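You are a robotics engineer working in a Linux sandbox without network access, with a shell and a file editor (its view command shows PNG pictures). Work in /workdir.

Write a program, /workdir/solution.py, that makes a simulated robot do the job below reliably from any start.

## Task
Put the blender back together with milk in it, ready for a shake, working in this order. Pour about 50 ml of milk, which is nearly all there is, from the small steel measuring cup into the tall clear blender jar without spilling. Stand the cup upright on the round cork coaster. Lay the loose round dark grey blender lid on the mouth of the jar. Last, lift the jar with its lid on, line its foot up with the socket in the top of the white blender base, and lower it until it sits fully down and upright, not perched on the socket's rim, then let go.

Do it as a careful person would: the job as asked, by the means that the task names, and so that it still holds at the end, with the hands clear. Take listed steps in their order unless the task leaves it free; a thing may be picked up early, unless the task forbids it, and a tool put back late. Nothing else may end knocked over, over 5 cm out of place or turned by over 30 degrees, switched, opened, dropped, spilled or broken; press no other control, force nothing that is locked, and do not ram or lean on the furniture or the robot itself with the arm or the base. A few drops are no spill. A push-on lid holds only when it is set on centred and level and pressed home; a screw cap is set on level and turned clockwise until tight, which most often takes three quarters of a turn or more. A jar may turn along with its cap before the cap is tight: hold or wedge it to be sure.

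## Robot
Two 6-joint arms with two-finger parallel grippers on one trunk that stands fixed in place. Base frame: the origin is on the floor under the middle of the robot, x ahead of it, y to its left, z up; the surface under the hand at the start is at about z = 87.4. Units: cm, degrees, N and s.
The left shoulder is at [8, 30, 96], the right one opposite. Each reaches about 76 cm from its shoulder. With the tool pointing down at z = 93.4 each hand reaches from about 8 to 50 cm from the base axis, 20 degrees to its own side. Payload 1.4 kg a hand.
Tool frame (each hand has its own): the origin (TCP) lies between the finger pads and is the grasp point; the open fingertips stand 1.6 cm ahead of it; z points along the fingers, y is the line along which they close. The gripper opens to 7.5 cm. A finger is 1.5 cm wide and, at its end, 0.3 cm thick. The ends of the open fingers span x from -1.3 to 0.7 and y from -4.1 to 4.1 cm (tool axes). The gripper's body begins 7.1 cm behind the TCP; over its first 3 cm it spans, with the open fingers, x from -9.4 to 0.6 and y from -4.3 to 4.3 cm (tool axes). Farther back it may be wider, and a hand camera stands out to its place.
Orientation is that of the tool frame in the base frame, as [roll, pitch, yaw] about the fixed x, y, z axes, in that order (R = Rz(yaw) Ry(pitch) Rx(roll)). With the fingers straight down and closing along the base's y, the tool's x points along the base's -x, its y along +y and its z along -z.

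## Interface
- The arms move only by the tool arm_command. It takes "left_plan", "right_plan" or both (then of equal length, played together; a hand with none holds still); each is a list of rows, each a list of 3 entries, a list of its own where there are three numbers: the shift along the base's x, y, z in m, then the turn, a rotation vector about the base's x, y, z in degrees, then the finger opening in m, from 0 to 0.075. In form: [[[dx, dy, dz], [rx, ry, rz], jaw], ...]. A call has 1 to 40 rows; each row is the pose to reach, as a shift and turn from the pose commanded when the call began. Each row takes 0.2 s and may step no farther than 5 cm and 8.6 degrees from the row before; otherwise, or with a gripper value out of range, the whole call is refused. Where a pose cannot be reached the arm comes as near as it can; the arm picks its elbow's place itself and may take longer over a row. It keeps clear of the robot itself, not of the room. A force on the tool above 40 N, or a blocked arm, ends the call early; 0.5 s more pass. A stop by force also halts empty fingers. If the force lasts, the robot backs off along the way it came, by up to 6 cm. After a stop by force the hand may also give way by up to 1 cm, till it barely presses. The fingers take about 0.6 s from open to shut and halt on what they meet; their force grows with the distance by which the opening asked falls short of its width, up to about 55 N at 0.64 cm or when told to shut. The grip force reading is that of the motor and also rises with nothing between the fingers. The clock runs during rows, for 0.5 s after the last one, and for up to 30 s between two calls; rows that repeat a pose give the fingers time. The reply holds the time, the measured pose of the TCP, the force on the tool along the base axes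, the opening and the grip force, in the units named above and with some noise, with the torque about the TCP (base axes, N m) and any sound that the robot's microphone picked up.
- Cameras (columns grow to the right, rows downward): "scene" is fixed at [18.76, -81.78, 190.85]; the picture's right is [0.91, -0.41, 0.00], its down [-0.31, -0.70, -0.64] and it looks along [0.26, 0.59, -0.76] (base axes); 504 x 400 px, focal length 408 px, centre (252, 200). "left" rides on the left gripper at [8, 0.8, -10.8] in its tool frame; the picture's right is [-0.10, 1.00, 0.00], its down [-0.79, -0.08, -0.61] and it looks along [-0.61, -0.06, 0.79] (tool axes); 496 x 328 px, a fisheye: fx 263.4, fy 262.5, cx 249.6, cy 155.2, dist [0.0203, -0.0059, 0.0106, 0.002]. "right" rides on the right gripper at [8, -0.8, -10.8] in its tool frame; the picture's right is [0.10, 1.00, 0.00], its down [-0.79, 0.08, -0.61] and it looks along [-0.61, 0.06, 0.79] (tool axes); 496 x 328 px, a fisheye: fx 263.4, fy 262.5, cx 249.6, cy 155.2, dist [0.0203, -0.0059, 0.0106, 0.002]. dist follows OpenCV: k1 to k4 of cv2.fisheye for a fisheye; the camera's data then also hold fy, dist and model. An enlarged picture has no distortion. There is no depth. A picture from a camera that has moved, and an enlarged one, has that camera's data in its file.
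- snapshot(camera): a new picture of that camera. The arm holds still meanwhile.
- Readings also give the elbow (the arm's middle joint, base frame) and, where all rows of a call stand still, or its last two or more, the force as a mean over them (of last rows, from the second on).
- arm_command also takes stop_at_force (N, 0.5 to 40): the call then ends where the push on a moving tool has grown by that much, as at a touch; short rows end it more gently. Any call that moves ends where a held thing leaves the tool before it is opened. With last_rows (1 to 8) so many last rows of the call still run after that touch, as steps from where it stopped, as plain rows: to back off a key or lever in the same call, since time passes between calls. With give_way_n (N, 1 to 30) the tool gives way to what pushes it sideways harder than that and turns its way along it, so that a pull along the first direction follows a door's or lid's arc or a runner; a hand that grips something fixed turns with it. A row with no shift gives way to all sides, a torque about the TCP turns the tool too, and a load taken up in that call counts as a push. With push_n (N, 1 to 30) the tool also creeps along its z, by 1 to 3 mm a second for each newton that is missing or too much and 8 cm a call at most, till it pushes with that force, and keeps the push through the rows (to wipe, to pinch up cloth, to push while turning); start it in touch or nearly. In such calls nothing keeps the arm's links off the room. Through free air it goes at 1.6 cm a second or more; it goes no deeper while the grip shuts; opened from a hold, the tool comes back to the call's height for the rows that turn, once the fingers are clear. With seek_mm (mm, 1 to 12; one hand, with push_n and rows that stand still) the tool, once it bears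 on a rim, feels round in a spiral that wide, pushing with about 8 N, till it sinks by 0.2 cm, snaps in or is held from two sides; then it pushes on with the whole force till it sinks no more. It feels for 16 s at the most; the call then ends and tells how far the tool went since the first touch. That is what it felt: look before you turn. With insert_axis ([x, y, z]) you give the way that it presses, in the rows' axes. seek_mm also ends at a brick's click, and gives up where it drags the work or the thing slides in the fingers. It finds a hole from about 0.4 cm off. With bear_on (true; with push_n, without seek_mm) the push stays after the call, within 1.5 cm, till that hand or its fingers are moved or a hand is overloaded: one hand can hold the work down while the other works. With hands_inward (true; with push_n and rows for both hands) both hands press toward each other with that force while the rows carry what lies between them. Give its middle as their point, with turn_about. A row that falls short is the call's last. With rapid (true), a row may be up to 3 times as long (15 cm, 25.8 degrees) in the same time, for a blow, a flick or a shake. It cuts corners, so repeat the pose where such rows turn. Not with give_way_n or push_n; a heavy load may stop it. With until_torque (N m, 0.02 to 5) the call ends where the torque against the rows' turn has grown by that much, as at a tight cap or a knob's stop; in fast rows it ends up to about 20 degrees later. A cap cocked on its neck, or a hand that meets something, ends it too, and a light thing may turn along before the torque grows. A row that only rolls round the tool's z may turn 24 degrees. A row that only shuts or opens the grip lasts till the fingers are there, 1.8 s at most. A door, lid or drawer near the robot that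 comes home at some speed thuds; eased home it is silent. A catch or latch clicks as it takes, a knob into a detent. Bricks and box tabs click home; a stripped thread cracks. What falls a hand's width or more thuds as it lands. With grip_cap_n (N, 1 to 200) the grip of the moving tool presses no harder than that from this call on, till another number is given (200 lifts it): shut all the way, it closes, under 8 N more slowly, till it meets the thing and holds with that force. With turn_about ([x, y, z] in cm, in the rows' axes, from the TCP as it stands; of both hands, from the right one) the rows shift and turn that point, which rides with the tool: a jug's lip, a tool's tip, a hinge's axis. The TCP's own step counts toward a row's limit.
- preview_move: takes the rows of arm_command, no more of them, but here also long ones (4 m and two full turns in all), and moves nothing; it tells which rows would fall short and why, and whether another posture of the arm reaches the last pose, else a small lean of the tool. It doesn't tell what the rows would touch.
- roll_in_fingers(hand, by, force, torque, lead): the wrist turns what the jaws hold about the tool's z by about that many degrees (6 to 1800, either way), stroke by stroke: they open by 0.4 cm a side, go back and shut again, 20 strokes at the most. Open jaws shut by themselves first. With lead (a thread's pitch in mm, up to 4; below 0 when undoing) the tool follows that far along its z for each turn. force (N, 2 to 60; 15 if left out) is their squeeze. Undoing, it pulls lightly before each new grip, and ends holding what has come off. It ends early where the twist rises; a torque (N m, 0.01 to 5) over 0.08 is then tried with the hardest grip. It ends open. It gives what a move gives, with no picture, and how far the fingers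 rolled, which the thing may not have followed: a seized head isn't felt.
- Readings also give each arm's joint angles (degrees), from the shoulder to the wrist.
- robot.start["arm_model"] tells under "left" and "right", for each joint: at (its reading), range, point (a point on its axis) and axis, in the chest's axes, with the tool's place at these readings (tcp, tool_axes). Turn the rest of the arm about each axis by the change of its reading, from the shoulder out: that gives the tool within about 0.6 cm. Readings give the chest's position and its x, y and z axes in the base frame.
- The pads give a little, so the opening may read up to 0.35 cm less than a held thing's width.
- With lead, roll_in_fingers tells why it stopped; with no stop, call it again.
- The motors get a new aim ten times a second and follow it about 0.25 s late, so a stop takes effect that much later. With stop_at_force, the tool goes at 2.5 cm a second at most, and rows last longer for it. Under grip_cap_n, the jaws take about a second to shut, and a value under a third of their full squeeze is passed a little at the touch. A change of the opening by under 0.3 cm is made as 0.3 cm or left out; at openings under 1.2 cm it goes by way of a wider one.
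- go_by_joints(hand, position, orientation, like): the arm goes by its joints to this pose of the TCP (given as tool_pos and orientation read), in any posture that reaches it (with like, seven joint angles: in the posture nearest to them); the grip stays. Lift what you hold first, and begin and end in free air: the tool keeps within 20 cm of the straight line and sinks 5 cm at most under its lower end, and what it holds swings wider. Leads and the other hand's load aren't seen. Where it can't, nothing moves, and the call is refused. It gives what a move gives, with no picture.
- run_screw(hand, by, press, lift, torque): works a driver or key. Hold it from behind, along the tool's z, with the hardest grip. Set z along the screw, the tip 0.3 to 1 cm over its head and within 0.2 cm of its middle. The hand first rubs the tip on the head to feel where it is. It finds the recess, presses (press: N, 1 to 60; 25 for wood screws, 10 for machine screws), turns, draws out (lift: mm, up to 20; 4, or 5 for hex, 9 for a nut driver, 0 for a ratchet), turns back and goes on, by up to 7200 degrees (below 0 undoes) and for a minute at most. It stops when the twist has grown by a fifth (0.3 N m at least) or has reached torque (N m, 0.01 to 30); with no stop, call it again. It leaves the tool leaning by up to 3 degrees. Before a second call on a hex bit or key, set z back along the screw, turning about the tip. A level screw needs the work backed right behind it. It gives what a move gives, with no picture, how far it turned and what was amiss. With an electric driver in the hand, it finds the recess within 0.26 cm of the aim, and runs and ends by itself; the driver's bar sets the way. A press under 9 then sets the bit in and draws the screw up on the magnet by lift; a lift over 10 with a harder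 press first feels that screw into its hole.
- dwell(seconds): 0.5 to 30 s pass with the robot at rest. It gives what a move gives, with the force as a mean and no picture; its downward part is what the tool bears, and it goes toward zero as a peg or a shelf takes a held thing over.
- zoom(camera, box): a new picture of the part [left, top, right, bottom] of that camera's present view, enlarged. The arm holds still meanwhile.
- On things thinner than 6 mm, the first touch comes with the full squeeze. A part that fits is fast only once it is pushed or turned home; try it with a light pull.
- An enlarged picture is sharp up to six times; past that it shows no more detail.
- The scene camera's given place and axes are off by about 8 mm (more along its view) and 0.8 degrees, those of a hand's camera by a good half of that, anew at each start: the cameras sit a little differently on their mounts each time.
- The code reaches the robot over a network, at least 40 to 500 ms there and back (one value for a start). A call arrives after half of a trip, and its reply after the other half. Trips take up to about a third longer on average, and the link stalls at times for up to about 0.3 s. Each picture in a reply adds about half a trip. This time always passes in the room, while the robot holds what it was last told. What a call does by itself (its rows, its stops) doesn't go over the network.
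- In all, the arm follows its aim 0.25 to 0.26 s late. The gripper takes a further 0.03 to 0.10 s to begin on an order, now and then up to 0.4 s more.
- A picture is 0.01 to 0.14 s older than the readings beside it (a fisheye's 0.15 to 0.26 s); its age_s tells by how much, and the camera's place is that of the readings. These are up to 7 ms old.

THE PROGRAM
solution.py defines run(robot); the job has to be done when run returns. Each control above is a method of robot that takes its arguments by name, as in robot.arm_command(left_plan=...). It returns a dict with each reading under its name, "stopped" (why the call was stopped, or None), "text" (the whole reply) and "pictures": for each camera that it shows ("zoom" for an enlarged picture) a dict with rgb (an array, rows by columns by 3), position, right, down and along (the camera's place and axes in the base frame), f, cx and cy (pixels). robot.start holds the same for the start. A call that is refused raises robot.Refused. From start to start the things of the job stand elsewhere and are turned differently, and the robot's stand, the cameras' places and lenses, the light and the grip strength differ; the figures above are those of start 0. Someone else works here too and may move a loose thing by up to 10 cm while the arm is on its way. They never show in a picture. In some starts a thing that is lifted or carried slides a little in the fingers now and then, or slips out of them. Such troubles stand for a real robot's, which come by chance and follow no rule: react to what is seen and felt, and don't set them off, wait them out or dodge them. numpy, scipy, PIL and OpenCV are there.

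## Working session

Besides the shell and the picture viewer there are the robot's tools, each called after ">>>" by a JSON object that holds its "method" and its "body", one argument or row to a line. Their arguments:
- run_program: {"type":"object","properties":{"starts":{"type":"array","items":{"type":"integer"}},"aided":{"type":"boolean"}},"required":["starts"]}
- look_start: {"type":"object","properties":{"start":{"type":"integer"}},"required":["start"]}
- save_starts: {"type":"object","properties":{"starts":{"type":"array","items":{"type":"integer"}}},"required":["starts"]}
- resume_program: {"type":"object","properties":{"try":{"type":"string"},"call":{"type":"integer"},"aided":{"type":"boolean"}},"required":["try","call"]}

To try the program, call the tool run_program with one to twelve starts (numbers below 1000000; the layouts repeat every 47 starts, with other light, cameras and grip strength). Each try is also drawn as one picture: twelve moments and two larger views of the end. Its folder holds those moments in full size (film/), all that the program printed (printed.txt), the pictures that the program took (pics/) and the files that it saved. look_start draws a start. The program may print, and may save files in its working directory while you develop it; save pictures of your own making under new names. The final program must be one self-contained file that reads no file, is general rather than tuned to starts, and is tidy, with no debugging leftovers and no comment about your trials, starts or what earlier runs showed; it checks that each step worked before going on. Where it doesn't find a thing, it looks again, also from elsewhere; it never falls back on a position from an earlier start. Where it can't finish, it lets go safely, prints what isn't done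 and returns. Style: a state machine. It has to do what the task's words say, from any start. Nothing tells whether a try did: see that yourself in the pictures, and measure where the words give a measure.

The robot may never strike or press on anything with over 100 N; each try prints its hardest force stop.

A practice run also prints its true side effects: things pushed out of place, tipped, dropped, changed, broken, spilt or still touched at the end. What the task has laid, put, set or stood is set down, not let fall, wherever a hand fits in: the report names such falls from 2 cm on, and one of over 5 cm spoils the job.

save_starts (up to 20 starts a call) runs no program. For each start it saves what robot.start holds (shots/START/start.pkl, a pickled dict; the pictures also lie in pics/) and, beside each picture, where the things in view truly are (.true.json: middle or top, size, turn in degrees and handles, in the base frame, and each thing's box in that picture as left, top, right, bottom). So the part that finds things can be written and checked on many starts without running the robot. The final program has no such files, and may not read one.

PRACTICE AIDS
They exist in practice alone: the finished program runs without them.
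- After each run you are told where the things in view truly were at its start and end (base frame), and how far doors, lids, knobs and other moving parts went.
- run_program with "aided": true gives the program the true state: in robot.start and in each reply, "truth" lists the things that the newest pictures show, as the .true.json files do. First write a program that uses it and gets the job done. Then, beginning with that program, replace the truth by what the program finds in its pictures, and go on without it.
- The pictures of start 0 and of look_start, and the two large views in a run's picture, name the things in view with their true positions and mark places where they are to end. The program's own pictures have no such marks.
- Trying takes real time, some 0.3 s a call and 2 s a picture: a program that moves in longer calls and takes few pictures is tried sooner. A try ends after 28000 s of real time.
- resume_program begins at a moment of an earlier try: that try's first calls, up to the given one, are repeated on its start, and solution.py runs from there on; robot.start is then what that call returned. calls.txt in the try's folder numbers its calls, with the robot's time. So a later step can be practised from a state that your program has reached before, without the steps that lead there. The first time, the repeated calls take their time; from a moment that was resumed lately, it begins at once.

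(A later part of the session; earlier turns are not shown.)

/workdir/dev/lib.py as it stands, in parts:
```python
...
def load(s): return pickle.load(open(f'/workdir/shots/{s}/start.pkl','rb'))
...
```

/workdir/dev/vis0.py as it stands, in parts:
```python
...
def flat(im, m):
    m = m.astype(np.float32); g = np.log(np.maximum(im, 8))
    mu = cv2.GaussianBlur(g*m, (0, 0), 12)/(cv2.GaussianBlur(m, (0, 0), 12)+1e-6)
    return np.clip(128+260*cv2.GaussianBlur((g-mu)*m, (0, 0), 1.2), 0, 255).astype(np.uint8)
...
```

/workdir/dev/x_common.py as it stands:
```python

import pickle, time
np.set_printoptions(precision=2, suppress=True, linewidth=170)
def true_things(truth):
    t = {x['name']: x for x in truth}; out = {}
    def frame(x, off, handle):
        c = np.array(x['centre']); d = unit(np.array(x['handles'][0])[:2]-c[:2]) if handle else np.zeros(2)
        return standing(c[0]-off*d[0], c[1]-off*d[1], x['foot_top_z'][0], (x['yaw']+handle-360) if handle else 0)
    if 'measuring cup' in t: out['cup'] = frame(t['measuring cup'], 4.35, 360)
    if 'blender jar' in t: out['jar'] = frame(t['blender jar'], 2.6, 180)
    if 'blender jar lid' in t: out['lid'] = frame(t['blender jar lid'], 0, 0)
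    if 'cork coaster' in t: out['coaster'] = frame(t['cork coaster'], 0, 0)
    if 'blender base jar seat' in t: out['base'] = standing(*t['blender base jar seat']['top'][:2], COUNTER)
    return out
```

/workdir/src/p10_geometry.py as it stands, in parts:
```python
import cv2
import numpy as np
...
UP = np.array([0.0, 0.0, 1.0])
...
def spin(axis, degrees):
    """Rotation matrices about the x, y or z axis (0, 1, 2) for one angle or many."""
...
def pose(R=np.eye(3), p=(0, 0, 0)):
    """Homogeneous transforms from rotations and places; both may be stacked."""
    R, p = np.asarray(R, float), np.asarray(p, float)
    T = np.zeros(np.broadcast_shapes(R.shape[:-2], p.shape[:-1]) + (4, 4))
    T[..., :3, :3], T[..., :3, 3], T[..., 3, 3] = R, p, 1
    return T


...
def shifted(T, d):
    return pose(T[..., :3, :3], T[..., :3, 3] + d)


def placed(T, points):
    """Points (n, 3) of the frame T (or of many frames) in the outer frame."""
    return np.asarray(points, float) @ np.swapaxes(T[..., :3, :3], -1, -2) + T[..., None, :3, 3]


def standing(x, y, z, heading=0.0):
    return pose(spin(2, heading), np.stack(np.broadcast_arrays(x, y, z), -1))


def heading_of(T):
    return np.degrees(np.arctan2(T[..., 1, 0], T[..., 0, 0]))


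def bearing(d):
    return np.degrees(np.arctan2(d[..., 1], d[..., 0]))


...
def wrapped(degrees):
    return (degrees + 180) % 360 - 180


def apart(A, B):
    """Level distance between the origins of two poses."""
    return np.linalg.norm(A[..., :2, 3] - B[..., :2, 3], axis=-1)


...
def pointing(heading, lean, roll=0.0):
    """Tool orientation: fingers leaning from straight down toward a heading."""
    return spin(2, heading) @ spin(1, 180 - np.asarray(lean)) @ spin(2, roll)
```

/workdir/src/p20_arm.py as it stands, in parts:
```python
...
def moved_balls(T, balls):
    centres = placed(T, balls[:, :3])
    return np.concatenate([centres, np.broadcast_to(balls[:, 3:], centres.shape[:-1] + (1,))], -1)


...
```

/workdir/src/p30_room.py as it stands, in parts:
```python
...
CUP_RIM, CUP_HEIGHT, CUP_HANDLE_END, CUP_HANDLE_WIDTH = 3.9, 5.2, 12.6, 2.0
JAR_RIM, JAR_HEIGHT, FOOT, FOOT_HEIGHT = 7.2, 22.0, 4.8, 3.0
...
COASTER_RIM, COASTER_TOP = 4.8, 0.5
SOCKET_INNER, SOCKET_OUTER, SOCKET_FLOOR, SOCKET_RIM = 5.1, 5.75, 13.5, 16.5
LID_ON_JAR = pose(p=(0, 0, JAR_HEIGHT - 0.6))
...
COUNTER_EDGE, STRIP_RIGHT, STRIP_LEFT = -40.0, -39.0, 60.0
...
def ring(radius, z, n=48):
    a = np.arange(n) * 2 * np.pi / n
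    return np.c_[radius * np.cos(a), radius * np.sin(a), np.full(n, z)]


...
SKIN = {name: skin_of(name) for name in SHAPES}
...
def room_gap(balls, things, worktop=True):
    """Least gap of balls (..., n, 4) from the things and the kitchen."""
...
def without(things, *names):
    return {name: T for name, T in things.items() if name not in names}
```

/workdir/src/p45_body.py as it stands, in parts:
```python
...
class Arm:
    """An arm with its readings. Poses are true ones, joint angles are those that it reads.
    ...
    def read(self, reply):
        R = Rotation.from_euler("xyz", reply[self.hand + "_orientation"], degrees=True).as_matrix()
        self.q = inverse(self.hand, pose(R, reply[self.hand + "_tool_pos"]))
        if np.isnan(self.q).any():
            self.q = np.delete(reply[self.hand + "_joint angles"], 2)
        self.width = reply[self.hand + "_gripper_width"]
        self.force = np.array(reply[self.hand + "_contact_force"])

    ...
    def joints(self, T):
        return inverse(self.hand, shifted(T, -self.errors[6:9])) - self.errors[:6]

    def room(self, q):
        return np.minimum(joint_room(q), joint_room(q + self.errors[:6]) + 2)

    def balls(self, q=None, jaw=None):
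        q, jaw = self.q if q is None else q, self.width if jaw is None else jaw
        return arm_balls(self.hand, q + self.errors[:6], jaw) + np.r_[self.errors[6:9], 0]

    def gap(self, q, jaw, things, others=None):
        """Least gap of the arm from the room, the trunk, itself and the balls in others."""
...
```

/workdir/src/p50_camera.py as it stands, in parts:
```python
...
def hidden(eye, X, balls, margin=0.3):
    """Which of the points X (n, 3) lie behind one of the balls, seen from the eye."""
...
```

View /workdir/dev/a.png

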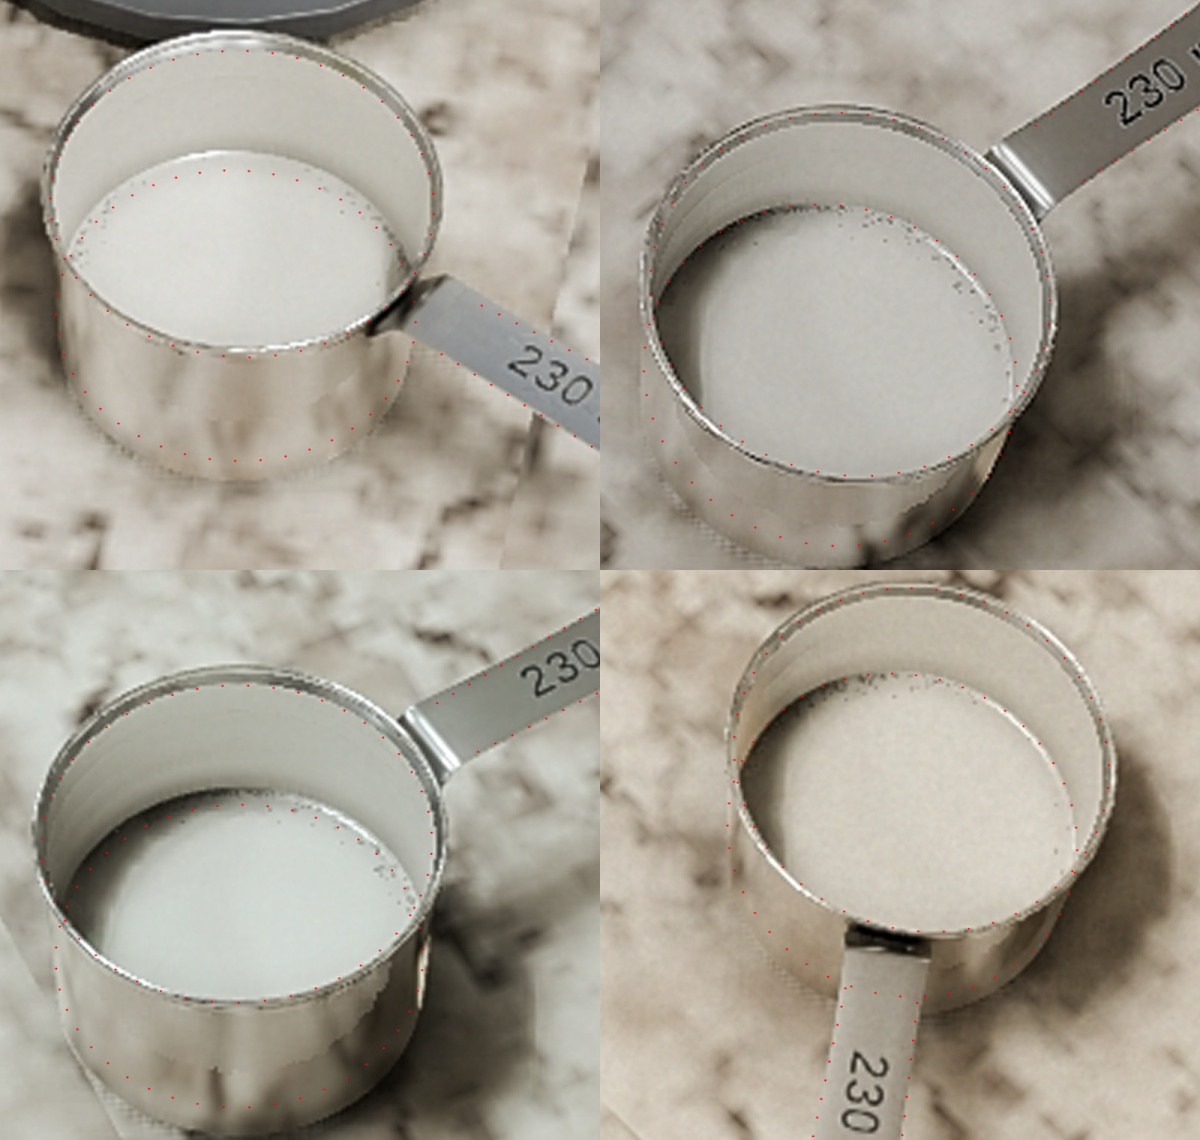

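```bash
cd /workdir; python - <<'E'
import json
t=json.load(open('shots/2/pics/000_scene.true.json'))['things']
for x in t:
    if any(k in x['name'] for k in('cup','blender','colander','kettle','sachet')) and 'cupboard' not in x['name']: print({k:v for k,v in x.items() if k!='box'})
E
cat > src/p65_plans.py <<'E'
# ---------------------------------------------------------------- grips and plans

# T is the tool in the thing's frame, and back the way from there to where the open hand waits.
# The opening lies between the two widths while the thing is held. A cup pours toward lip.
Grip = namedtuple("Grip", "T back jaw widths cost lip", defaults=[0.0])


def jar_grips():
    """The fingers cross the handle, so that the jar's weight bears on their faces."""
    for across, depth in ((58, 3.0), (74, 3.2), (90, 3.0), (100, 2.2)):
        for side, lean, z in product((1, -1), (74, 82, 90, 98), (11, 13, 15)):
            T = pose(spin(1, 5.2) @ pointing(180 + side * across, lean), [9.88 + 0.091 * z, 0, z]) @ pose(p=depth * UP)
            yield Grip(T, -(depth + 4.2) * T[:3, 2], 3.6, (1.1, 2.0), abs(lean - 90) / 30 + (across > 90))


def cup_grips():
    """By the edges of the handle, or else by the rim, away from where it pours."""
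    for lean, lip in product((-30, -15, 0, 15, 30, 42, 52), (90, -90)):
        yield Grip(pose(pointing(180, lean), [7.8, 0, 4.8]), 4 * UP, 4.6, (1.3, 2.2), 0.5 * (lean < 0), lip)
    for place, side, lean in product((-110, -85, -60, -40, 40, 60, 85, 110), (1, -1), (25, 45)):
        T = standing(0, 0, 0, place) @ pose(pointing(90 * side, lean), [3.75, 0, CUP_HEIGHT - 0.9])
        yield Grip(T, 4.5 * UP, 3.6, (0.1, 1.2), 2.0, place + 180)


def lid_grips():
    for lean in (30, 42, 52):
        yield Grip(pose(pointing(0, lean), 3.3 * UP), 3.5 * UP, 6.8, (3.4, 4.3), 0.0)


GRIPS = {"jar": list(jar_grips()), "cup": list(cup_grips()), "lid": list(lid_grips())}
HEADINGS = np.arange(0, 360, 15.0)
LIFT, MOVE_COST = 2.5, 4.0


def shortfall(value, least, enough):
    """Nothing where the value is enough, more as it nears the least, and infinite below that."""
    return np.where(value > least, 2 * (np.maximum(enough - value, 0) / (enough - least)) ** 2, np.inf)


def strain(arm, chain, jaw, things):
    """How awkward it is for the tool to pass through a chain of poses (links, ..., 4, 4)."""
    q = arm.joints(np.asarray(chain))
    cost = shortfall(arm.room(q).min(0), 2, 14)
    fine = np.flatnonzero(np.isfinite(cost))
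    for some in np.array_split(fine, len(fine) // 500 + 1):
        gaps = arm.gap(q.reshape(len(q), -1, 6)[:, some], jaw, things)
        cost.flat[some] += shortfall(gaps.min(0), 0.5, 2.2)
    return cost


def grip_strain(arm, grip, poses, things):
    """The strain of taking or leaving a thing at these poses."""
    T = poses @ grip.T
    chain = [T, poses @ shifted(grip.T, grip.back)]
    reaches = arm.room(arm.joints(shifted(T, LIFT * UP))) > 2
    return np.where(reaches, strain(arm, chain, grip.jaw, things) + grip.cost / 2, np.inf)


def turned(T):
    """A pose in all headings."""
    return T @ standing(0, 0, 0, HEADINGS)


def free_places(name, things):
    """Poses on the counter at which a thing may be put down."""
    x, y = np.meshgrid(COUNTER_EDGE + np.arange(7.5, 21, 4), np.arange(-12, 46, 5.0))
    poses = turned(shifted(things["base"], np.c_[x.ravel(), y.ravel(), 0 * x.ravel()])[:, None]).reshape(-1, 4, 4)
    return poses[room_gap(moved_balls(poses, SKIN[name]), without(things, name), worktop=False) > 2.0]


def pouring(jar, grip, heading, tilt):
    """The pose of the cup as it pours toward a heading, with all of it above the jar's mouth."""
    R = spin(2, heading) @ spin(1, tilt) @ spin(2, -grip.lip)
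    high = JAR_HEIGHT + max(1.6, 1.1 + CUP_HEIGHT * np.cos(np.radians(tilt)))
    lip = jar[:3, 3] + spin(2, heading) @ [-1.5, 0, high]
    return pose(R, lip - R @ spin(2, grip.lip) @ [CUP_RIM, 0, CUP_HEIGHT])


CARRY_TILT, MOST_TILT = 0.0, 100.0


def pour_strain(arm, grip, things):
    """For each heading, the strain of pouring that way."""
    cups = np.array([pouring(things["jar"], grip, HEADINGS, tilt) for tilt in (CARRY_TILT, 35, 70, MOST_TILT)])
    clear = room_gap(moved_balls(cups, SKIN["cup"]), without(things, "cup")).min(0) > 0.6
    return np.where(clear, strain(arm, cups @ grip.T, grip.widths[1], without(things, "cup")), np.inf)


def hover_chain(poses, grip, *heights):
    return [shifted(poses, h * UP) @ grip.T for h in heights]


def lid_strain(arm, grip, things, jars):
    """For each pose of the jar and each heading, the strain of laying the lid on it."""
    chain = hover_chain(turned(upright_on(jars)[..., None, :, :]), grip, 0, grip.back[2])
    return strain(arm, chain, grip.jaw, without(things, "lid", "jar"))


def upright_on(jars):
    return standing(jars[..., 0, 3], jars[..., 1, 3], jars[..., 2, 3] + LID_ON_JAR[2, 3])


def seat_strain(arm, grip, things, eye):
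    """For each heading, the strain of seating the jar; the arm should not hide the socket from the eye."""
    seats, others = turned(shifted(things["base"], SOCKET_FLOOR * UP)), without(things, "jar", "lid")
    chain = hover_chain(seats, grip, 0, 5.5) + [seats @ shifted(grip.T, grip.back)]
    cost = strain(arm, chain, grip.jaw, others)
    rim = placed(things["base"], ring(SOCKET_OUTER, SOCKET_RIM, 16))
    for i in np.flatnonzero(np.isfinite(cost)):
        cost[i] += 3 * hidden(eye, rim, arm.balls(arm.joints(chain[1][i]), 1.5)).mean()
    return cost


Move = namedtuple("Move", "cost arm grip place")


def plan_moves(name, arms, things, finish_held, finish_at=None, banned=()):
    """The first grip of the cheapest way to a goal, and the place for the thing if it must be put down.

    finish_held(arm, grip) is the cost of finishing with that grip; finish_at(poses) is added to it
    for the pose from which the thing is taken for the last time.
    """
    pairs, others = list(product(arms, GRIPS[name])), without(things, name)
    finish = np.array([finish_held(arm, grip) for arm, grip in pairs])
    poses = np.concatenate([things[name][None], free_places(name, things)])
    extra = np.zeros(len(poses)) if finish_at is None else finish_at(poses)
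    now = np.array([np.inf if (arm, id(grip)) in banned else grip_strain(arm, grip, poses[:1], others)[0]
                    for arm, grip in pairs])
    direct = now + finish + extra[0]
    best = Move(direct.min(), *pairs[direct.argmin()], None)
    if best.cost < MOVE_COST + 1 or not np.isfinite(now).any():
        return best
    table = np.array([grip_strain(arm, grip, poses[1:], others) for arm, grip in pairs])
    way = apart(poses[1:], poses[0]) / 40
    left = (table + finish[:, None]).min(0) + extra[1:]
    for _ in range(3):
        left = np.minimum(left, MOVE_COST + (table + (table + left).min(1, keepdims=True)).min(0))
    total = now[:, None] + MOVE_COST + table + left + way
    i, k = np.unravel_index(total.argmin(), total.shape)
    return best if best.cost <= total[i, k] else Move(total[i, k], *pairs[i], poses[1 + k])


E
sed -i 's/^import cv2$/from collections import namedtuple\nfrom itertools import product\n\nimport cv2/' src/p10_geometry.py
cd dev; cat >> lib.py <<'E'
exec(open('/workdir/dev/x_common.py').read())
class FakeRobot:
    def __init__(s,start): s.start=start
def layout(s):
    st=load(s); arms=[Arm(FakeRobot(st),h) for h in ('right','left')]
    return true_things(json.load(open(f'/workdir/shots/{s}/pics/000_scene.true.json'))['things']),arms,np.array(st['pictures']['scene']['position'])
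def fmt(T): return '(%.0f,%.0f,%.0f)'%(T[0,3],T[1,3],heading_of(T))
def gname(name,g):
    if name=='jar': return 'b%.0f/l%.0f/z%.0f'%(wrapped(bearing(g.T[:3,2])-180),np.degrees(np.arccos(-g.T[2,2])),g.T[2,3])
    return ('rim' if g.cost>=2 else 'hdl')+'%.0f'%np.degrees(np.arccos(-g.T[2,2]))
E
cat > p1.py <<'E'
from lib import *
import warnings; warnings.simplefilter('ignore')
def jarplan(th,arms,eye):
    th=dict(th); out=''
    seat={}
    def held(arm,g):
        if (arm,id(g)) not in seat: seat[arm,id(g)]=seat_strain(arm,g,th,eye).min()
        return seat[arm,id(g)]
    def at(poses):
        xy,i=np.unique(poses[:,:3,3].round(3),axis=0,return_inverse=True)
        return np.min([lid_strain(arms[0],g,th,pose(p=xy)).min(-1) for g in GRIPS['lid']],0)[i.ravel()]
    for k in range(5):
        m=plan_moves('jar',arms,th,held,at)
        if not np.isfinite(m.cost): return out+' NONE'
        out+=' [%.1f %s %s]'%(m.cost,m.arm.hand[0],gname('jar',m.grip))
        if m.place is None: return out
        th['jar']=m.place; out+=fmt(m.place)
    return out+' LOOP'
def cupplan(th,arms):
    th=dict(th); out=''
    def coast(arm,g): return grip_strain(arm,g,turned(shifted(th['coaster'],COASTER_TOP*UP)),without(th,'cup','coaster')).min()
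    def held(arm,g): return pour_strain(arm,g,th).min()+min(coast(arm,g),MOVE_COST+1)
    for k in range(4):
        m=plan_moves('cup',arms,th,held)
        if not np.isfinite(m.cost): return out+' NONE',None
        out+=' [%.1f %s %s]'%(m.cost,m.arm.hand[0],gname('cup',m.grip))
        if m.place is None: break
        th['cup']=m.place; out+=fmt(m.place)
    c=grip_strain(m.arm,m.grip,turned(shifted(th['coaster'],COASTER_TOP*UP)),without(th,'cup','coaster'))
    return out+' coaster %.1f'%c.min(), turned(shifted(th['coaster'],COASTER_TOP*UP))[c.argmin() if np.isfinite(c.min()) else 10]
if __name__=='__main__':
  for s in eval(sys.argv[1]):
    th,arms,eye=layout(s); t=time.time(); o,C=cupplan(th,arms); t1=time.time()
    th2=dict(th); th2['cup']=C if C is not None else turned(th['coaster'])[10]
    print(s,'cup',fmt(th['cup']),o,'| jar',fmt(th['jar']),jarplan(th2,arms,eye),'%.0f+%.0fs'%(t1-t,time.time()-t1),flush=True)
E
timeout 550 python p1.py "range(0,9)"
```

```text
{'name': 'measuring cup', 'centre': [43.0, -24.0, 94.0], 'size': [16.5, 7.8, 5.2], 'yaw': 155.0, 'tilt': 0, 'foot_top_z': [91.4, 96.6], 'handles': [[38.5, -22.0, 96.4]]}
{'name': 'blender jar', 'centre': [51.0, -0.4, 102.4], 'size': [19.6, 14.4, 22.0], 'yaw': 87.0, 'tilt': 0, 'foot_top_z': [91.4, 113.4], 'handles': [[50.6, -8.8, 105.4]]}
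{'name': 'blender jar lid', 'centre': [50.0, -40.0, 93.5], 'size': [15.0, 15.0, 4.2], 'yaw': -180.0, 'tilt': 0, 'foot_top_z': [91.4, 95.6], 'handles': [[50.0, -40.0, 94.4]]}
{'name': 'blender base jar seat', 'top': [76.5, -16.5, 104.9], 'size': [10.0, 10.0], 'yaw': -80.0}
{'name': 'knotted salt sachet', 'centre': [47.5, 48.5, 95.5], 'size': [6.5, 5.5, 8.2], 'yaw': 180.0, 'tilt': 0, 'foot_top_z': [91.4, 99.6]}
{'name': 'blender base dial', 'centre': [66.7, -18.2, 98.4], 'handles': [[65.9, -18.4, 98.6]], 'moves': 'turns', 'axis': [0.95, 0.17, -0.28], 'pivot': [67.6, -18.1, 98.1], 'now': 0.0, 'shut_open': [0.0, 140.0]}
{'name': 'kettle switch', 'centre': [69.4, -31.0, 95.2], 'handles': [[69.0, -30.8, 95.6]], 'moves': 'turns', 'axis': [-0.5, -0.87, 0.0], 'pivot': [72.8, -33.0, 95.2], 'now': 0.0, 'shut_open': [0.0, 14.0]}
0 cup (54,-33,-173)  [0.0 r hdl52] coaster 0.0 | jar (48,-9,63)  [5.1 l b57/l77/z14](44,-18,120) [0.0 r b58/l93/z11] 1+3s
1 cup (55,-29,-177)  [0.0 r hdl52] coaster 0.0 | jar (52,-15,0)  NONE 1+0s
2 cup (47,-26,155)  [4.3 r hdl15](44,-24,150) [0.2 l hdl52] coaster 0.0 | jar (51,2,-93)  [4.8 r b-58/l93/z15](44,-8,-90) [0.5 r b-59/l101/z16] 2+2s
3 cup (46,-25,1)  [6.8 r rim25](44,-24,-120) [0.2 r hdl52] coaster 0.0 | jar (49,-5,141)  [4.7 r b58/l93/z13](44,-8,135) [0.5 r b58/l93/z11] 2+2s
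4 cup (47,-21,-3)  [7.3 r rim45](44,-18,-105) [1.2 r hdl52] coaster 0.0 | jar (51,1,-92)  [4.8 r b-58/l93/z15](44,-8,-90) [0.5 r b-59/l101/z16] 2+2s
5 cup (47,-33,-6)  [6.2 r rim25](44,-28,-120) [0.0 r hdl52] coaster 0.0 | jar (44,-11,-24)  [6.1 r b-89/l74/z10](44,-8,-90) [1.5 r b-59/l101/z16] 2+2s
6 cup (49,-18,174)  [0.3 r hdl52] coaster 0.0 | jar (50,-1,162)  [4.8 r b58/l93/z13](44,-8,150) [0.6 r b59/l101/z16] 1+2s
7 cup (46,-31,168)  [0.0 r hdl52] coaster 0.0 | jar (45,-5,-107)  [2.6 r b-58/l93/z15] 1+0s
8 cup (44,-19,7)  [8.2 r rim45](44,-18,-105) [2.1 r hdl52] coaster 0.2 | jar (52,0,0)  NONE 1+0s
```

```bash
cd /workdir; wc -l src/*.py dev/*.py; cat src/p10_geometry.py src/p20_arm.py src/p30_room.py
```

```text
   119 src/p10_geometry.py
    92 src/p20_arm.py
   120 src/p30_room.py
    46 src/p40_routes.py
   152 src/p45_body.py
   149 src/p50_camera.py
    35 src/p55_calibration.py
    84 src/p60_outlines.py
   142 src/p65_plans.py
    92 src/p70_senses.py
    15 dev/a1.py
    24 dev/a2.py
    38 dev/a3.py
    17 dev/a4.py
    24 dev/a5.py
    34 dev/b1.py
    26 dev/b2.py
    28 dev/b3.py
    67 dev/cal0.py
     7 dev/e1.py
    43 dev/e2.py
    36 dev/e3.py
    10 dev/e4.py
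    19 dev/e5.py
    19 dev/e6.py
    17 dev/e7.py
    14 dev/e8.py
    24 dev/e9.py
    49 dev/kin.py
    34 dev/lib.py
     9 dev/mont.py
    39 dev/mot.py
    35 dev/p1.py
     9 dev/show.py
    11 dev/summ.py
     5 dev/t0.py
     5 dev/t1.py
    18 dev/t2.py
    12 dev/t3.py
    22 dev/t4.py
    18 dev/v1.py
    18 dev/v2.py
    11 dev/v3.py
    89 dev/vis0.py
    49 dev/x_aid.py
    14 dev/x_common.py
  1940 total
from collections import namedtuple
from itertools import product

import cv2
import numpy as np
from scipy.ndimage import map_coordinates, maximum_filter
from scipy.optimize import least_squares
from scipy.sparse.csgraph import dijkstra
from scipy.spatial.distance import cdist
from scipy.spatial.transform import Rotation, Slerp

# ---------------------------------------------------------------- geometry

UP = np.array([0.0, 0.0, 1.0])


class Trouble(Exception):
    """A step did not work; the state machine decides what follows."""


def spin(axis, degrees):
    """Rotation matrices about the x, y or z axis (0, 1, 2) for one angle or many."""
    a = np.radians(np.asarray(degrees, float))
    i, j = (axis + 1) % 3, (axis + 2) % 3
    R = np.zeros(a.shape + (3, 3))
    R[..., axis, axis] = 1
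    R[..., i, i] = R[..., j, j] = np.cos(a)
    R[..., j, i] = np.sin(a)
    R[..., i, j] = -np.sin(a)
    return R


def pose(R=np.eye(3), p=(0, 0, 0)):
    """Homogeneous transforms from rotations and places; both may be stacked."""
    R, p = np.asarray(R, float), np.asarray(p, float)
    T = np.zeros(np.broadcast_shapes(R.shape[:-2], p.shape[:-1]) + (4, 4))
    T[..., :3, :3], T[..., :3, 3], T[..., 3, 3] = R, p, 1
    return T


inv = np.linalg.inv


def unit(v):
    return v / (np.linalg.norm(v, axis=-1, keepdims=True) + 1e-12)


def turn(vector):
    return Rotation.from_rotvec(vector, degrees=True).as_matrix()


def turn_between(A, B):
    """Rotation vector (degrees, fixed axes) that leads from pose A to pose B."""
    R = B[..., :3, :3] @ np.swapaxes(A[..., :3, :3], -1, -2)
    return Rotation.from_matrix(R).as_rotvec(degrees=True)


def nudge(T, x):
    """T shifted by x[:3] and turned about its own origin by x[3:6], in fixed axes."""
    return pose(turn(x[3:6]) @ T[:3, :3], T[:3, 3] + x[:3])


def shifted(T, d):
    return pose(T[..., :3, :3], T[..., :3, 3] + d)


def placed(T, points):
    """Points (n, 3) of the frame T (or of many frames) in the outer frame."""
    return np.asarray(points, float) @ np.swapaxes(T[..., :3, :3], -1, -2) + T[..., None, :3, 3]


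def standing(x, y, z, heading=0.0):
    return pose(spin(2, heading), np.stack(np.broadcast_arrays(x, y, z), -1))


def heading_of(T):
    return np.degrees(np.arctan2(T[..., 1, 0], T[..., 0, 0]))


def bearing(d):
    return np.degrees(np.arctan2(d[..., 1], d[..., 0]))


def tilt_of(T):
    return np.degrees(np.arccos(np.clip(T[..., 2, 2], -1, 1)))


def upright(T):
    """T turned about its origin by the least angle that makes its z vertical."""
    return pose(turn(unit(np.cross(T[:3, 2], UP)) * tilt_of(T)) @ T[:3, :3], T[:3, 3])


def wrapped(degrees):
    return (degrees + 180) % 360 - 180


def apart(A, B):
    """Level distance between the origins of two poses."""
    return np.linalg.norm(A[..., :2, 3] - B[..., :2, 3], axis=-1)


def between(A, B, step=1.0, angle=3.0):
    """Poses from A to B, both included, on a straight line with an even turn."""
    d, w = B[:3, 3] - A[:3, 3], turn_between(A, B)
    n = int(max(np.linalg.norm(d) / step, np.linalg.norm(w) / angle)) + 2
    t = np.linspace(0, 1, n)[:, None]
    return pose(turn(t * w) @ A[:3, :3], A[:3, 3] + t * d)


def through(poses, step=1.0, angle=3.0):
    legs = [between(A, B, step, angle)[1:] for A, B in zip(poses, poses[1:])]
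    return np.concatenate([np.asarray(poses[0])[None]] + legs)


def pointing(heading, lean, roll=0.0):
    """Tool orientation: fingers leaning from straight down toward a heading."""
    return spin(2, heading) @ spin(1, 180 - np.asarray(lean)) @ spin(2, roll)


# ---------------------------------------------------------------- the arms

SIDE = {"left": 1.0, "right": -1.0}
OTHER = {"left": "right", "right": "left"}
UPPER_ARM, FOREARM, FOREARM_BEND, WRIST = 26.40, 25.22, 13.77, 7.41
TOOL = np.array([4.41, 0.0, 16.62])
JOINT_LOW = np.array([-148.0, -88, 2, -88, 2, -118])
JOINT_HIGH = np.array([173.0, 118, 175, 88, 178, 118])
PARKED = np.array([-60.0, -35, 125, 68, 90, 0])
WIDE = 7.5


def arm_root(hand):
    return np.array([6.0, 30.0 * SIDE[hand], 96.0])


def link_frames(hand, q):
    """Frames of upper arm, forearm, wrist and tool for joint angles (..., 6)."""
    s, q = SIDE[hand], np.asarray(q, float)
    swing = spin(2, -s * q[..., 0])
    upper = pose(swing @ spin(1, q[..., 1]), arm_root(hand) + 2 * swing[..., 0])
    fore = upper @ pose(spin(1, q[..., 2]), UPPER_ARM * UP)
    wrist = fore @ pose(spin(1, q[..., 3]), spin(1, -FOREARM_BEND) @ (FOREARM * UP))
    flange = pose(spin(0, s * (90 - q[..., 4])) @ spin(2, -s * q[..., 5]), WRIST * UP)
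    return upper, fore, wrist, wrist @ flange @ pose(p=TOOL)


def forward(hand, q):
    return link_frames(hand, q)[3]


def inverse(hand, T):
    """Joint angles (elbow up) for tool poses; NaN where the arm is too short."""
    s, R = SIDE[hand], T[..., :3, :3]
    w = T[..., :3, 3] - R @ TOOL - arm_root(hand)
    swing = bearing(w)
    M = spin(2, -swing) @ R
    pitch = (np.arctan2(M[..., 0, 2], M[..., 2, 2]) + 0.5) % (2 * np.pi) - 0.5
    N = spin(1, -np.degrees(pitch)) @ M
    yaw = np.degrees(np.arctan2(-N[..., 1, 2], N[..., 2, 2]))
    roll = np.degrees(np.arctan2(-N[..., 0, 1], N[..., 0, 0]))
    out = np.hypot(w[..., 0], w[..., 1]) - 2 - WRIST * np.sin(pitch)
    high = w[..., 2] - WRIST * np.cos(pitch)
    c = (out ** 2 + high ** 2 - UPPER_ARM ** 2 - FOREARM ** 2) / (2 * UPPER_ARM * FOREARM)
    bend = np.arccos(np.where(np.abs(c) <= 1, c, np.nan))
    inner = np.arctan2(FOREARM * np.sin(bend), UPPER_ARM + FOREARM * np.cos(bend))
    shoulder = np.degrees(np.arctan2(out, high) - inner)
    elbow = np.degrees(bend) + FOREARM_BEND
    return np.stack([-s * swing, shoulder, elbow, np.degrees(pitch) - shoulder - elbow,
                     90 - s * yaw, -s * roll], -1)


def joint_room(q):
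    """Degrees to the nearest joint stop, stretched elbow or wrist lock."""
    low = JOINT_LOW + [0, 0, 32, 0, 10, 0]
    high = JOINT_HIGH - [0, 0, 0, 0, 10, 0]
    return np.nan_to_num(np.minimum(q - low, high - q).min(-1), nan=-99.0)


# Balls (x, y, z, radius) that cover each link in its own frame.
UPPER_BALLS = np.array([[0, 0, z, 4.0] for z in (9, 14, 19)] + [[0, 0, 26.4, 5.5]])
FORE_BALLS = np.array([[-6, 0, z, 4.2] for z in (2, 7, 12, 16, 20)])
WRIST_BALLS = np.array([[0, 0, 0, 4.4], [-5.2, 0, 7, 4.2], [-7.6, 0, 7, 4.5], [-5, 0, 3, 3.4]])
PALM_BALLS = np.array(
    [[-4.4, 0, z, 3.4] for z in (-18, -15.5, -13, -10.5)]
    + [[x, y, -7.6, 1.6] for x in (-8.4, -4.4, -0.4) for y in (-3.2, 0, 3.2)]
    + [[-8.6, 0, -9.3, 2.0]] + [[x, 0, -12.3, 1.1] for x in (0.5, 2.5, 4.5, 6.5)])
FINGER_BALLS = np.array(
    [[0.3, 0.15, 1.2, 0.4], [-0.8, 0.15, 1.1, 0.4], [0.3, 0.2, 0.1, 0.45], [-1.2, 0.2, 0.0, 0.45],
     [0.2, 0.3, -1.0, 0.55], [-1.7, 0.3, -1.1, 0.55], [0.0, 0.4, -2.2, 0.7], [-2.4, 0.4, -2.3, 0.7],
     [-0.2, 0.7, -3.6, 0.9], [-3.6, 0.6, -3.6, 0.9], [-0.3, 1.1, -5.1, 1.1], [0.0, 1.7, -6.3, 0.9],
     [-3.0, 1.0, -5.5, 1.3], [-5.5, 0.8, -5.0, 1.1], [-7.8, 0.8, -6.0, 1.1]])
FINGER_BALLS = np.vstack([FINGER_BALLS, FINGER_BALLS * [1, -1, 1, 1]])


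def moved_balls(T, balls):
    centres = placed(T, balls[:, :3])
    return np.concatenate([centres, np.broadcast_to(balls[:, 3:], centres.shape[:-1] + (1,))], -1)


def hand_balls(hand, jaw):
    fingers = FINGER_BALLS + np.sign(FINGER_BALLS[:, 1:2]) * [0, jaw / 2, 0, 0]
    return np.vstack([fingers, PALM_BALLS, [8.7, 0.8 * SIDE[hand], -11.9, 1.8]])


def arm_balls(hand, q, jaw):
    """All balls of an arm; those of the fingers come first."""
    upper, fore, wrist, tool = link_frames(hand, q)
    return np.concatenate([moved_balls(tool, hand_balls(hand, jaw)), moved_balls(wrist, WRIST_BALLS),
                           moved_balls(fore, FORE_BALLS), moved_balls(upper, UPPER_BALLS)], -2)


# ---------------------------------------------------------------- the things and the room

# A thing's frame lies in the middle of its underside, with x toward its handle.
# The base's frame lies on the counter under its socket.
COUNTER = 91.4
CUP_RIM, CUP_HEIGHT, CUP_HANDLE_END, CUP_HANDLE_WIDTH = 3.9, 5.2, 12.6, 2.0
JAR_RIM, JAR_HEIGHT, FOOT, FOOT_HEIGHT = 7.2, 22.0, 4.8, 3.0
JAR_HANDLE = np.array([[7.0, 0, 20.1], [9.8, 0, 19.9], [11.1, 0, 19.2], [11.5, 0, 17.8],
                       [10.7, 0, 9.0], [9.8, 0, 7.9], [6.0, 0, 7.0]])
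TUBE = 0.82
LID_RIM, LID_PLUG, LID_TOP, KNOB, KNOB_TOP = 7.5, 1.0, 1.8, 2.0, 4.2
COASTER_RIM, COASTER_TOP = 4.8, 0.5
SOCKET_INNER, SOCKET_OUTER, SOCKET_FLOOR, SOCKET_RIM = 5.1, 5.75, 13.5, 16.5
LID_ON_JAR = pose(p=(0, 0, JAR_HEIGHT - 0.6))

# Cones are (lower radius, upper radius, lower z, upper z); a wall is an open cone;
# a tube is a line of points with a radius.
SHAPES = {
    "cup": {"cones": [(3.75, CUP_RIM, 0, CUP_HEIGHT)],
            "tube": (np.array([[4.5, 0, 5.0], [11.7, 0, 5.0]]), 1.0)},
    "jar": {"cones": [(FOOT, FOOT, 0, FOOT_HEIGHT), (5.9, 6.8, 4, 16)],
            "walls": [(6.7, 7.1, 16, JAR_HEIGHT)], "tube": (JAR_HANDLE, TUBE)},
    "lid": {"cones": [(LID_RIM, LID_RIM, 0, LID_TOP)],
            "tube": (np.array([[0, 0, 2.0], [0, 0, 2.4]]), KNOB)},
    "coaster": {"cones": [(COASTER_RIM, COASTER_RIM, 0, COASTER_TOP)]},
    "base": {"cones": [(12.5, 12.5, 0, 8.5), (10, 7.3, 8.5, SOCKET_FLOOR)],
             "walls": [(5.6, 5.6, SOCKET_FLOOR, SOCKET_RIM)]},
}

# Furniture and appliances to keep clear of, from the base's frame: boxes as
# (x, x, y, y, z, z) and upright drums as (x, y, radius, height).
COUNTER_EDGE, STRIP_RIGHT, STRIP_LEFT = -40.0, -39.0, 60.0
WORKTOPS = np.array([[COUNTER_EDGE - 0.5, 99, -200, 200, -99, 0], [-200, 99, -200, STRIP_RIGHT, -99, 0.5]])
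FURNITURE = np.array([[-12, 99, -200, 200, 51, 200], [-13, 99, -200, -32, 0, 22],
                      [-200, 99, -200, -47, 0, 17], [-46, 99, -200, -48, 0, 40],
                      [-36, 99, STRIP_LEFT, 200, 0, 9]])
APPLIANCES = np.array([[0, -20.5, 10.5, 25], [-7, -23, 5, 22], [1, 31, 16.5, 19]])
TRUNK = np.array([[-20, 13, -39, 39, 0, 90], [-9, 2, -5, 5, 0, 250],
                  [0, 12, 24, 36, 0, 100], [0, 12, -36, -24, 0, 100]])


def rounded(*excess):
    """Distance to a solid from how far a point lies beyond it along each of its axes."""
    outside = np.sqrt(sum(np.maximum(e, 0) ** 2 for e in excess))
    return outside + np.minimum(np.maximum.reduce(excess), 0)


def box_distance(X, boxes):
    return np.minimum.reduce([rounded(*[np.maximum(b[2 * i] - X[..., i], X[..., i] - b[2 * i + 1])
                                        for i in range(3)]) for b in boxes])


def shape_distance(name, X, with_handle=True):
    shape, r, z = SHAPES[name], np.hypot(X[..., 0], X[..., 1]), X[..., 2]
    found = []
    for kind in ("cones", "walls"):
        for r0, r1, z0, z1 in shape.get(kind, ()):
            out = r - np.interp(z, [z0, z1], [r0, r1])
            found.append(rounded(out if kind == "cones" else np.abs(out) - 0.15, np.maximum(z0 - z, z - z1)))
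    if with_handle and "tube" in shape:
        points, radius = shape["tube"]
        for a, d in zip(points, np.diff(points, axis=0)):
            t = np.clip((X - a) @ d / (d @ d), 0, 1)
            found.append(np.linalg.norm(X - a - t[..., None] * d, axis=-1) - radius)
    return np.minimum.reduce(found)


def ring(radius, z, n=48):
    a = np.arange(n) * 2 * np.pi / n
    return np.c_[radius * np.cos(a), radius * np.sin(a), np.full(n, z)]


def along(points, step):
    """Evenly spaced points on a line through the given ones."""
    s = np.r_[0, np.cumsum(np.linalg.norm(np.diff(points, axis=0), axis=1))]
    t = np.linspace(0, s[-1], int(s[-1] / step) + 2)
    return np.stack([np.interp(t, s, c) for c in np.transpose(points)], -1)


def skin_of(name):
    """Small balls on the surface of a thing."""
    shape, parts = SHAPES[name], []
    for r0, r1, z0, z1 in shape["cones"] + shape.get("walls", []):
        for r, z in along([[r0, z0], [r1, z1]], 5.0):
            parts.append(np.c_[ring(r, z, 14), np.zeros(14)])
    parts.append(np.c_[ring(shape["cones"][0][0] / 2, 0, 6), np.zeros(6)])
    if "tube" in shape:
        line = along(shape["tube"][0], 2.5)
        parts.append(np.c_[line, np.full(len(line), shape["tube"][1])])
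    return np.vstack(parts)


SKIN = {name: skin_of(name) for name in SHAPES}


def ball_gap(A, B):
    """Least gap between two sets of balls; either may be stacked."""
    a, b = A[..., :3], B[..., :3]
    square = (a * a).sum(-1)[..., None] + (b * b).sum(-1)[..., None, :] - 2 * a @ np.swapaxes(b, -1, -2)
    return (np.sqrt(np.maximum(square, 0)) - A[..., 3:] - B[..., None, :, 3]).min((-1, -2))


def room_gap(balls, things, worktop=True):
    """Least gap of balls (..., n, 4) from the things and the kitchen."""
    X, found = balls[..., :3], []
    for name, T in things.items():
        found.append(shape_distance(name, (X - T[:3, 3]) @ T[:3, :3]))
    if "base" in things:
        L = X - things["base"][:3, 3]
        found.append(box_distance(L, np.vstack([FURNITURE, WORKTOPS]) if worktop else FURNITURE))
        found += [rounded(np.hypot(L[..., 0] - x, L[..., 1] - y) - r, L[..., 2] - h) for x, y, r, h in APPLIANCES]
    else:
        found.append(box_distance(X, [[30, 200, -200, 200, 0, COUNTER + 24]]))
    return (np.minimum.reduce(found) - balls[..., 3]).min(-1)


def without(things, *names):
    return {name: T for name, T in things.items() if name not in names}
```

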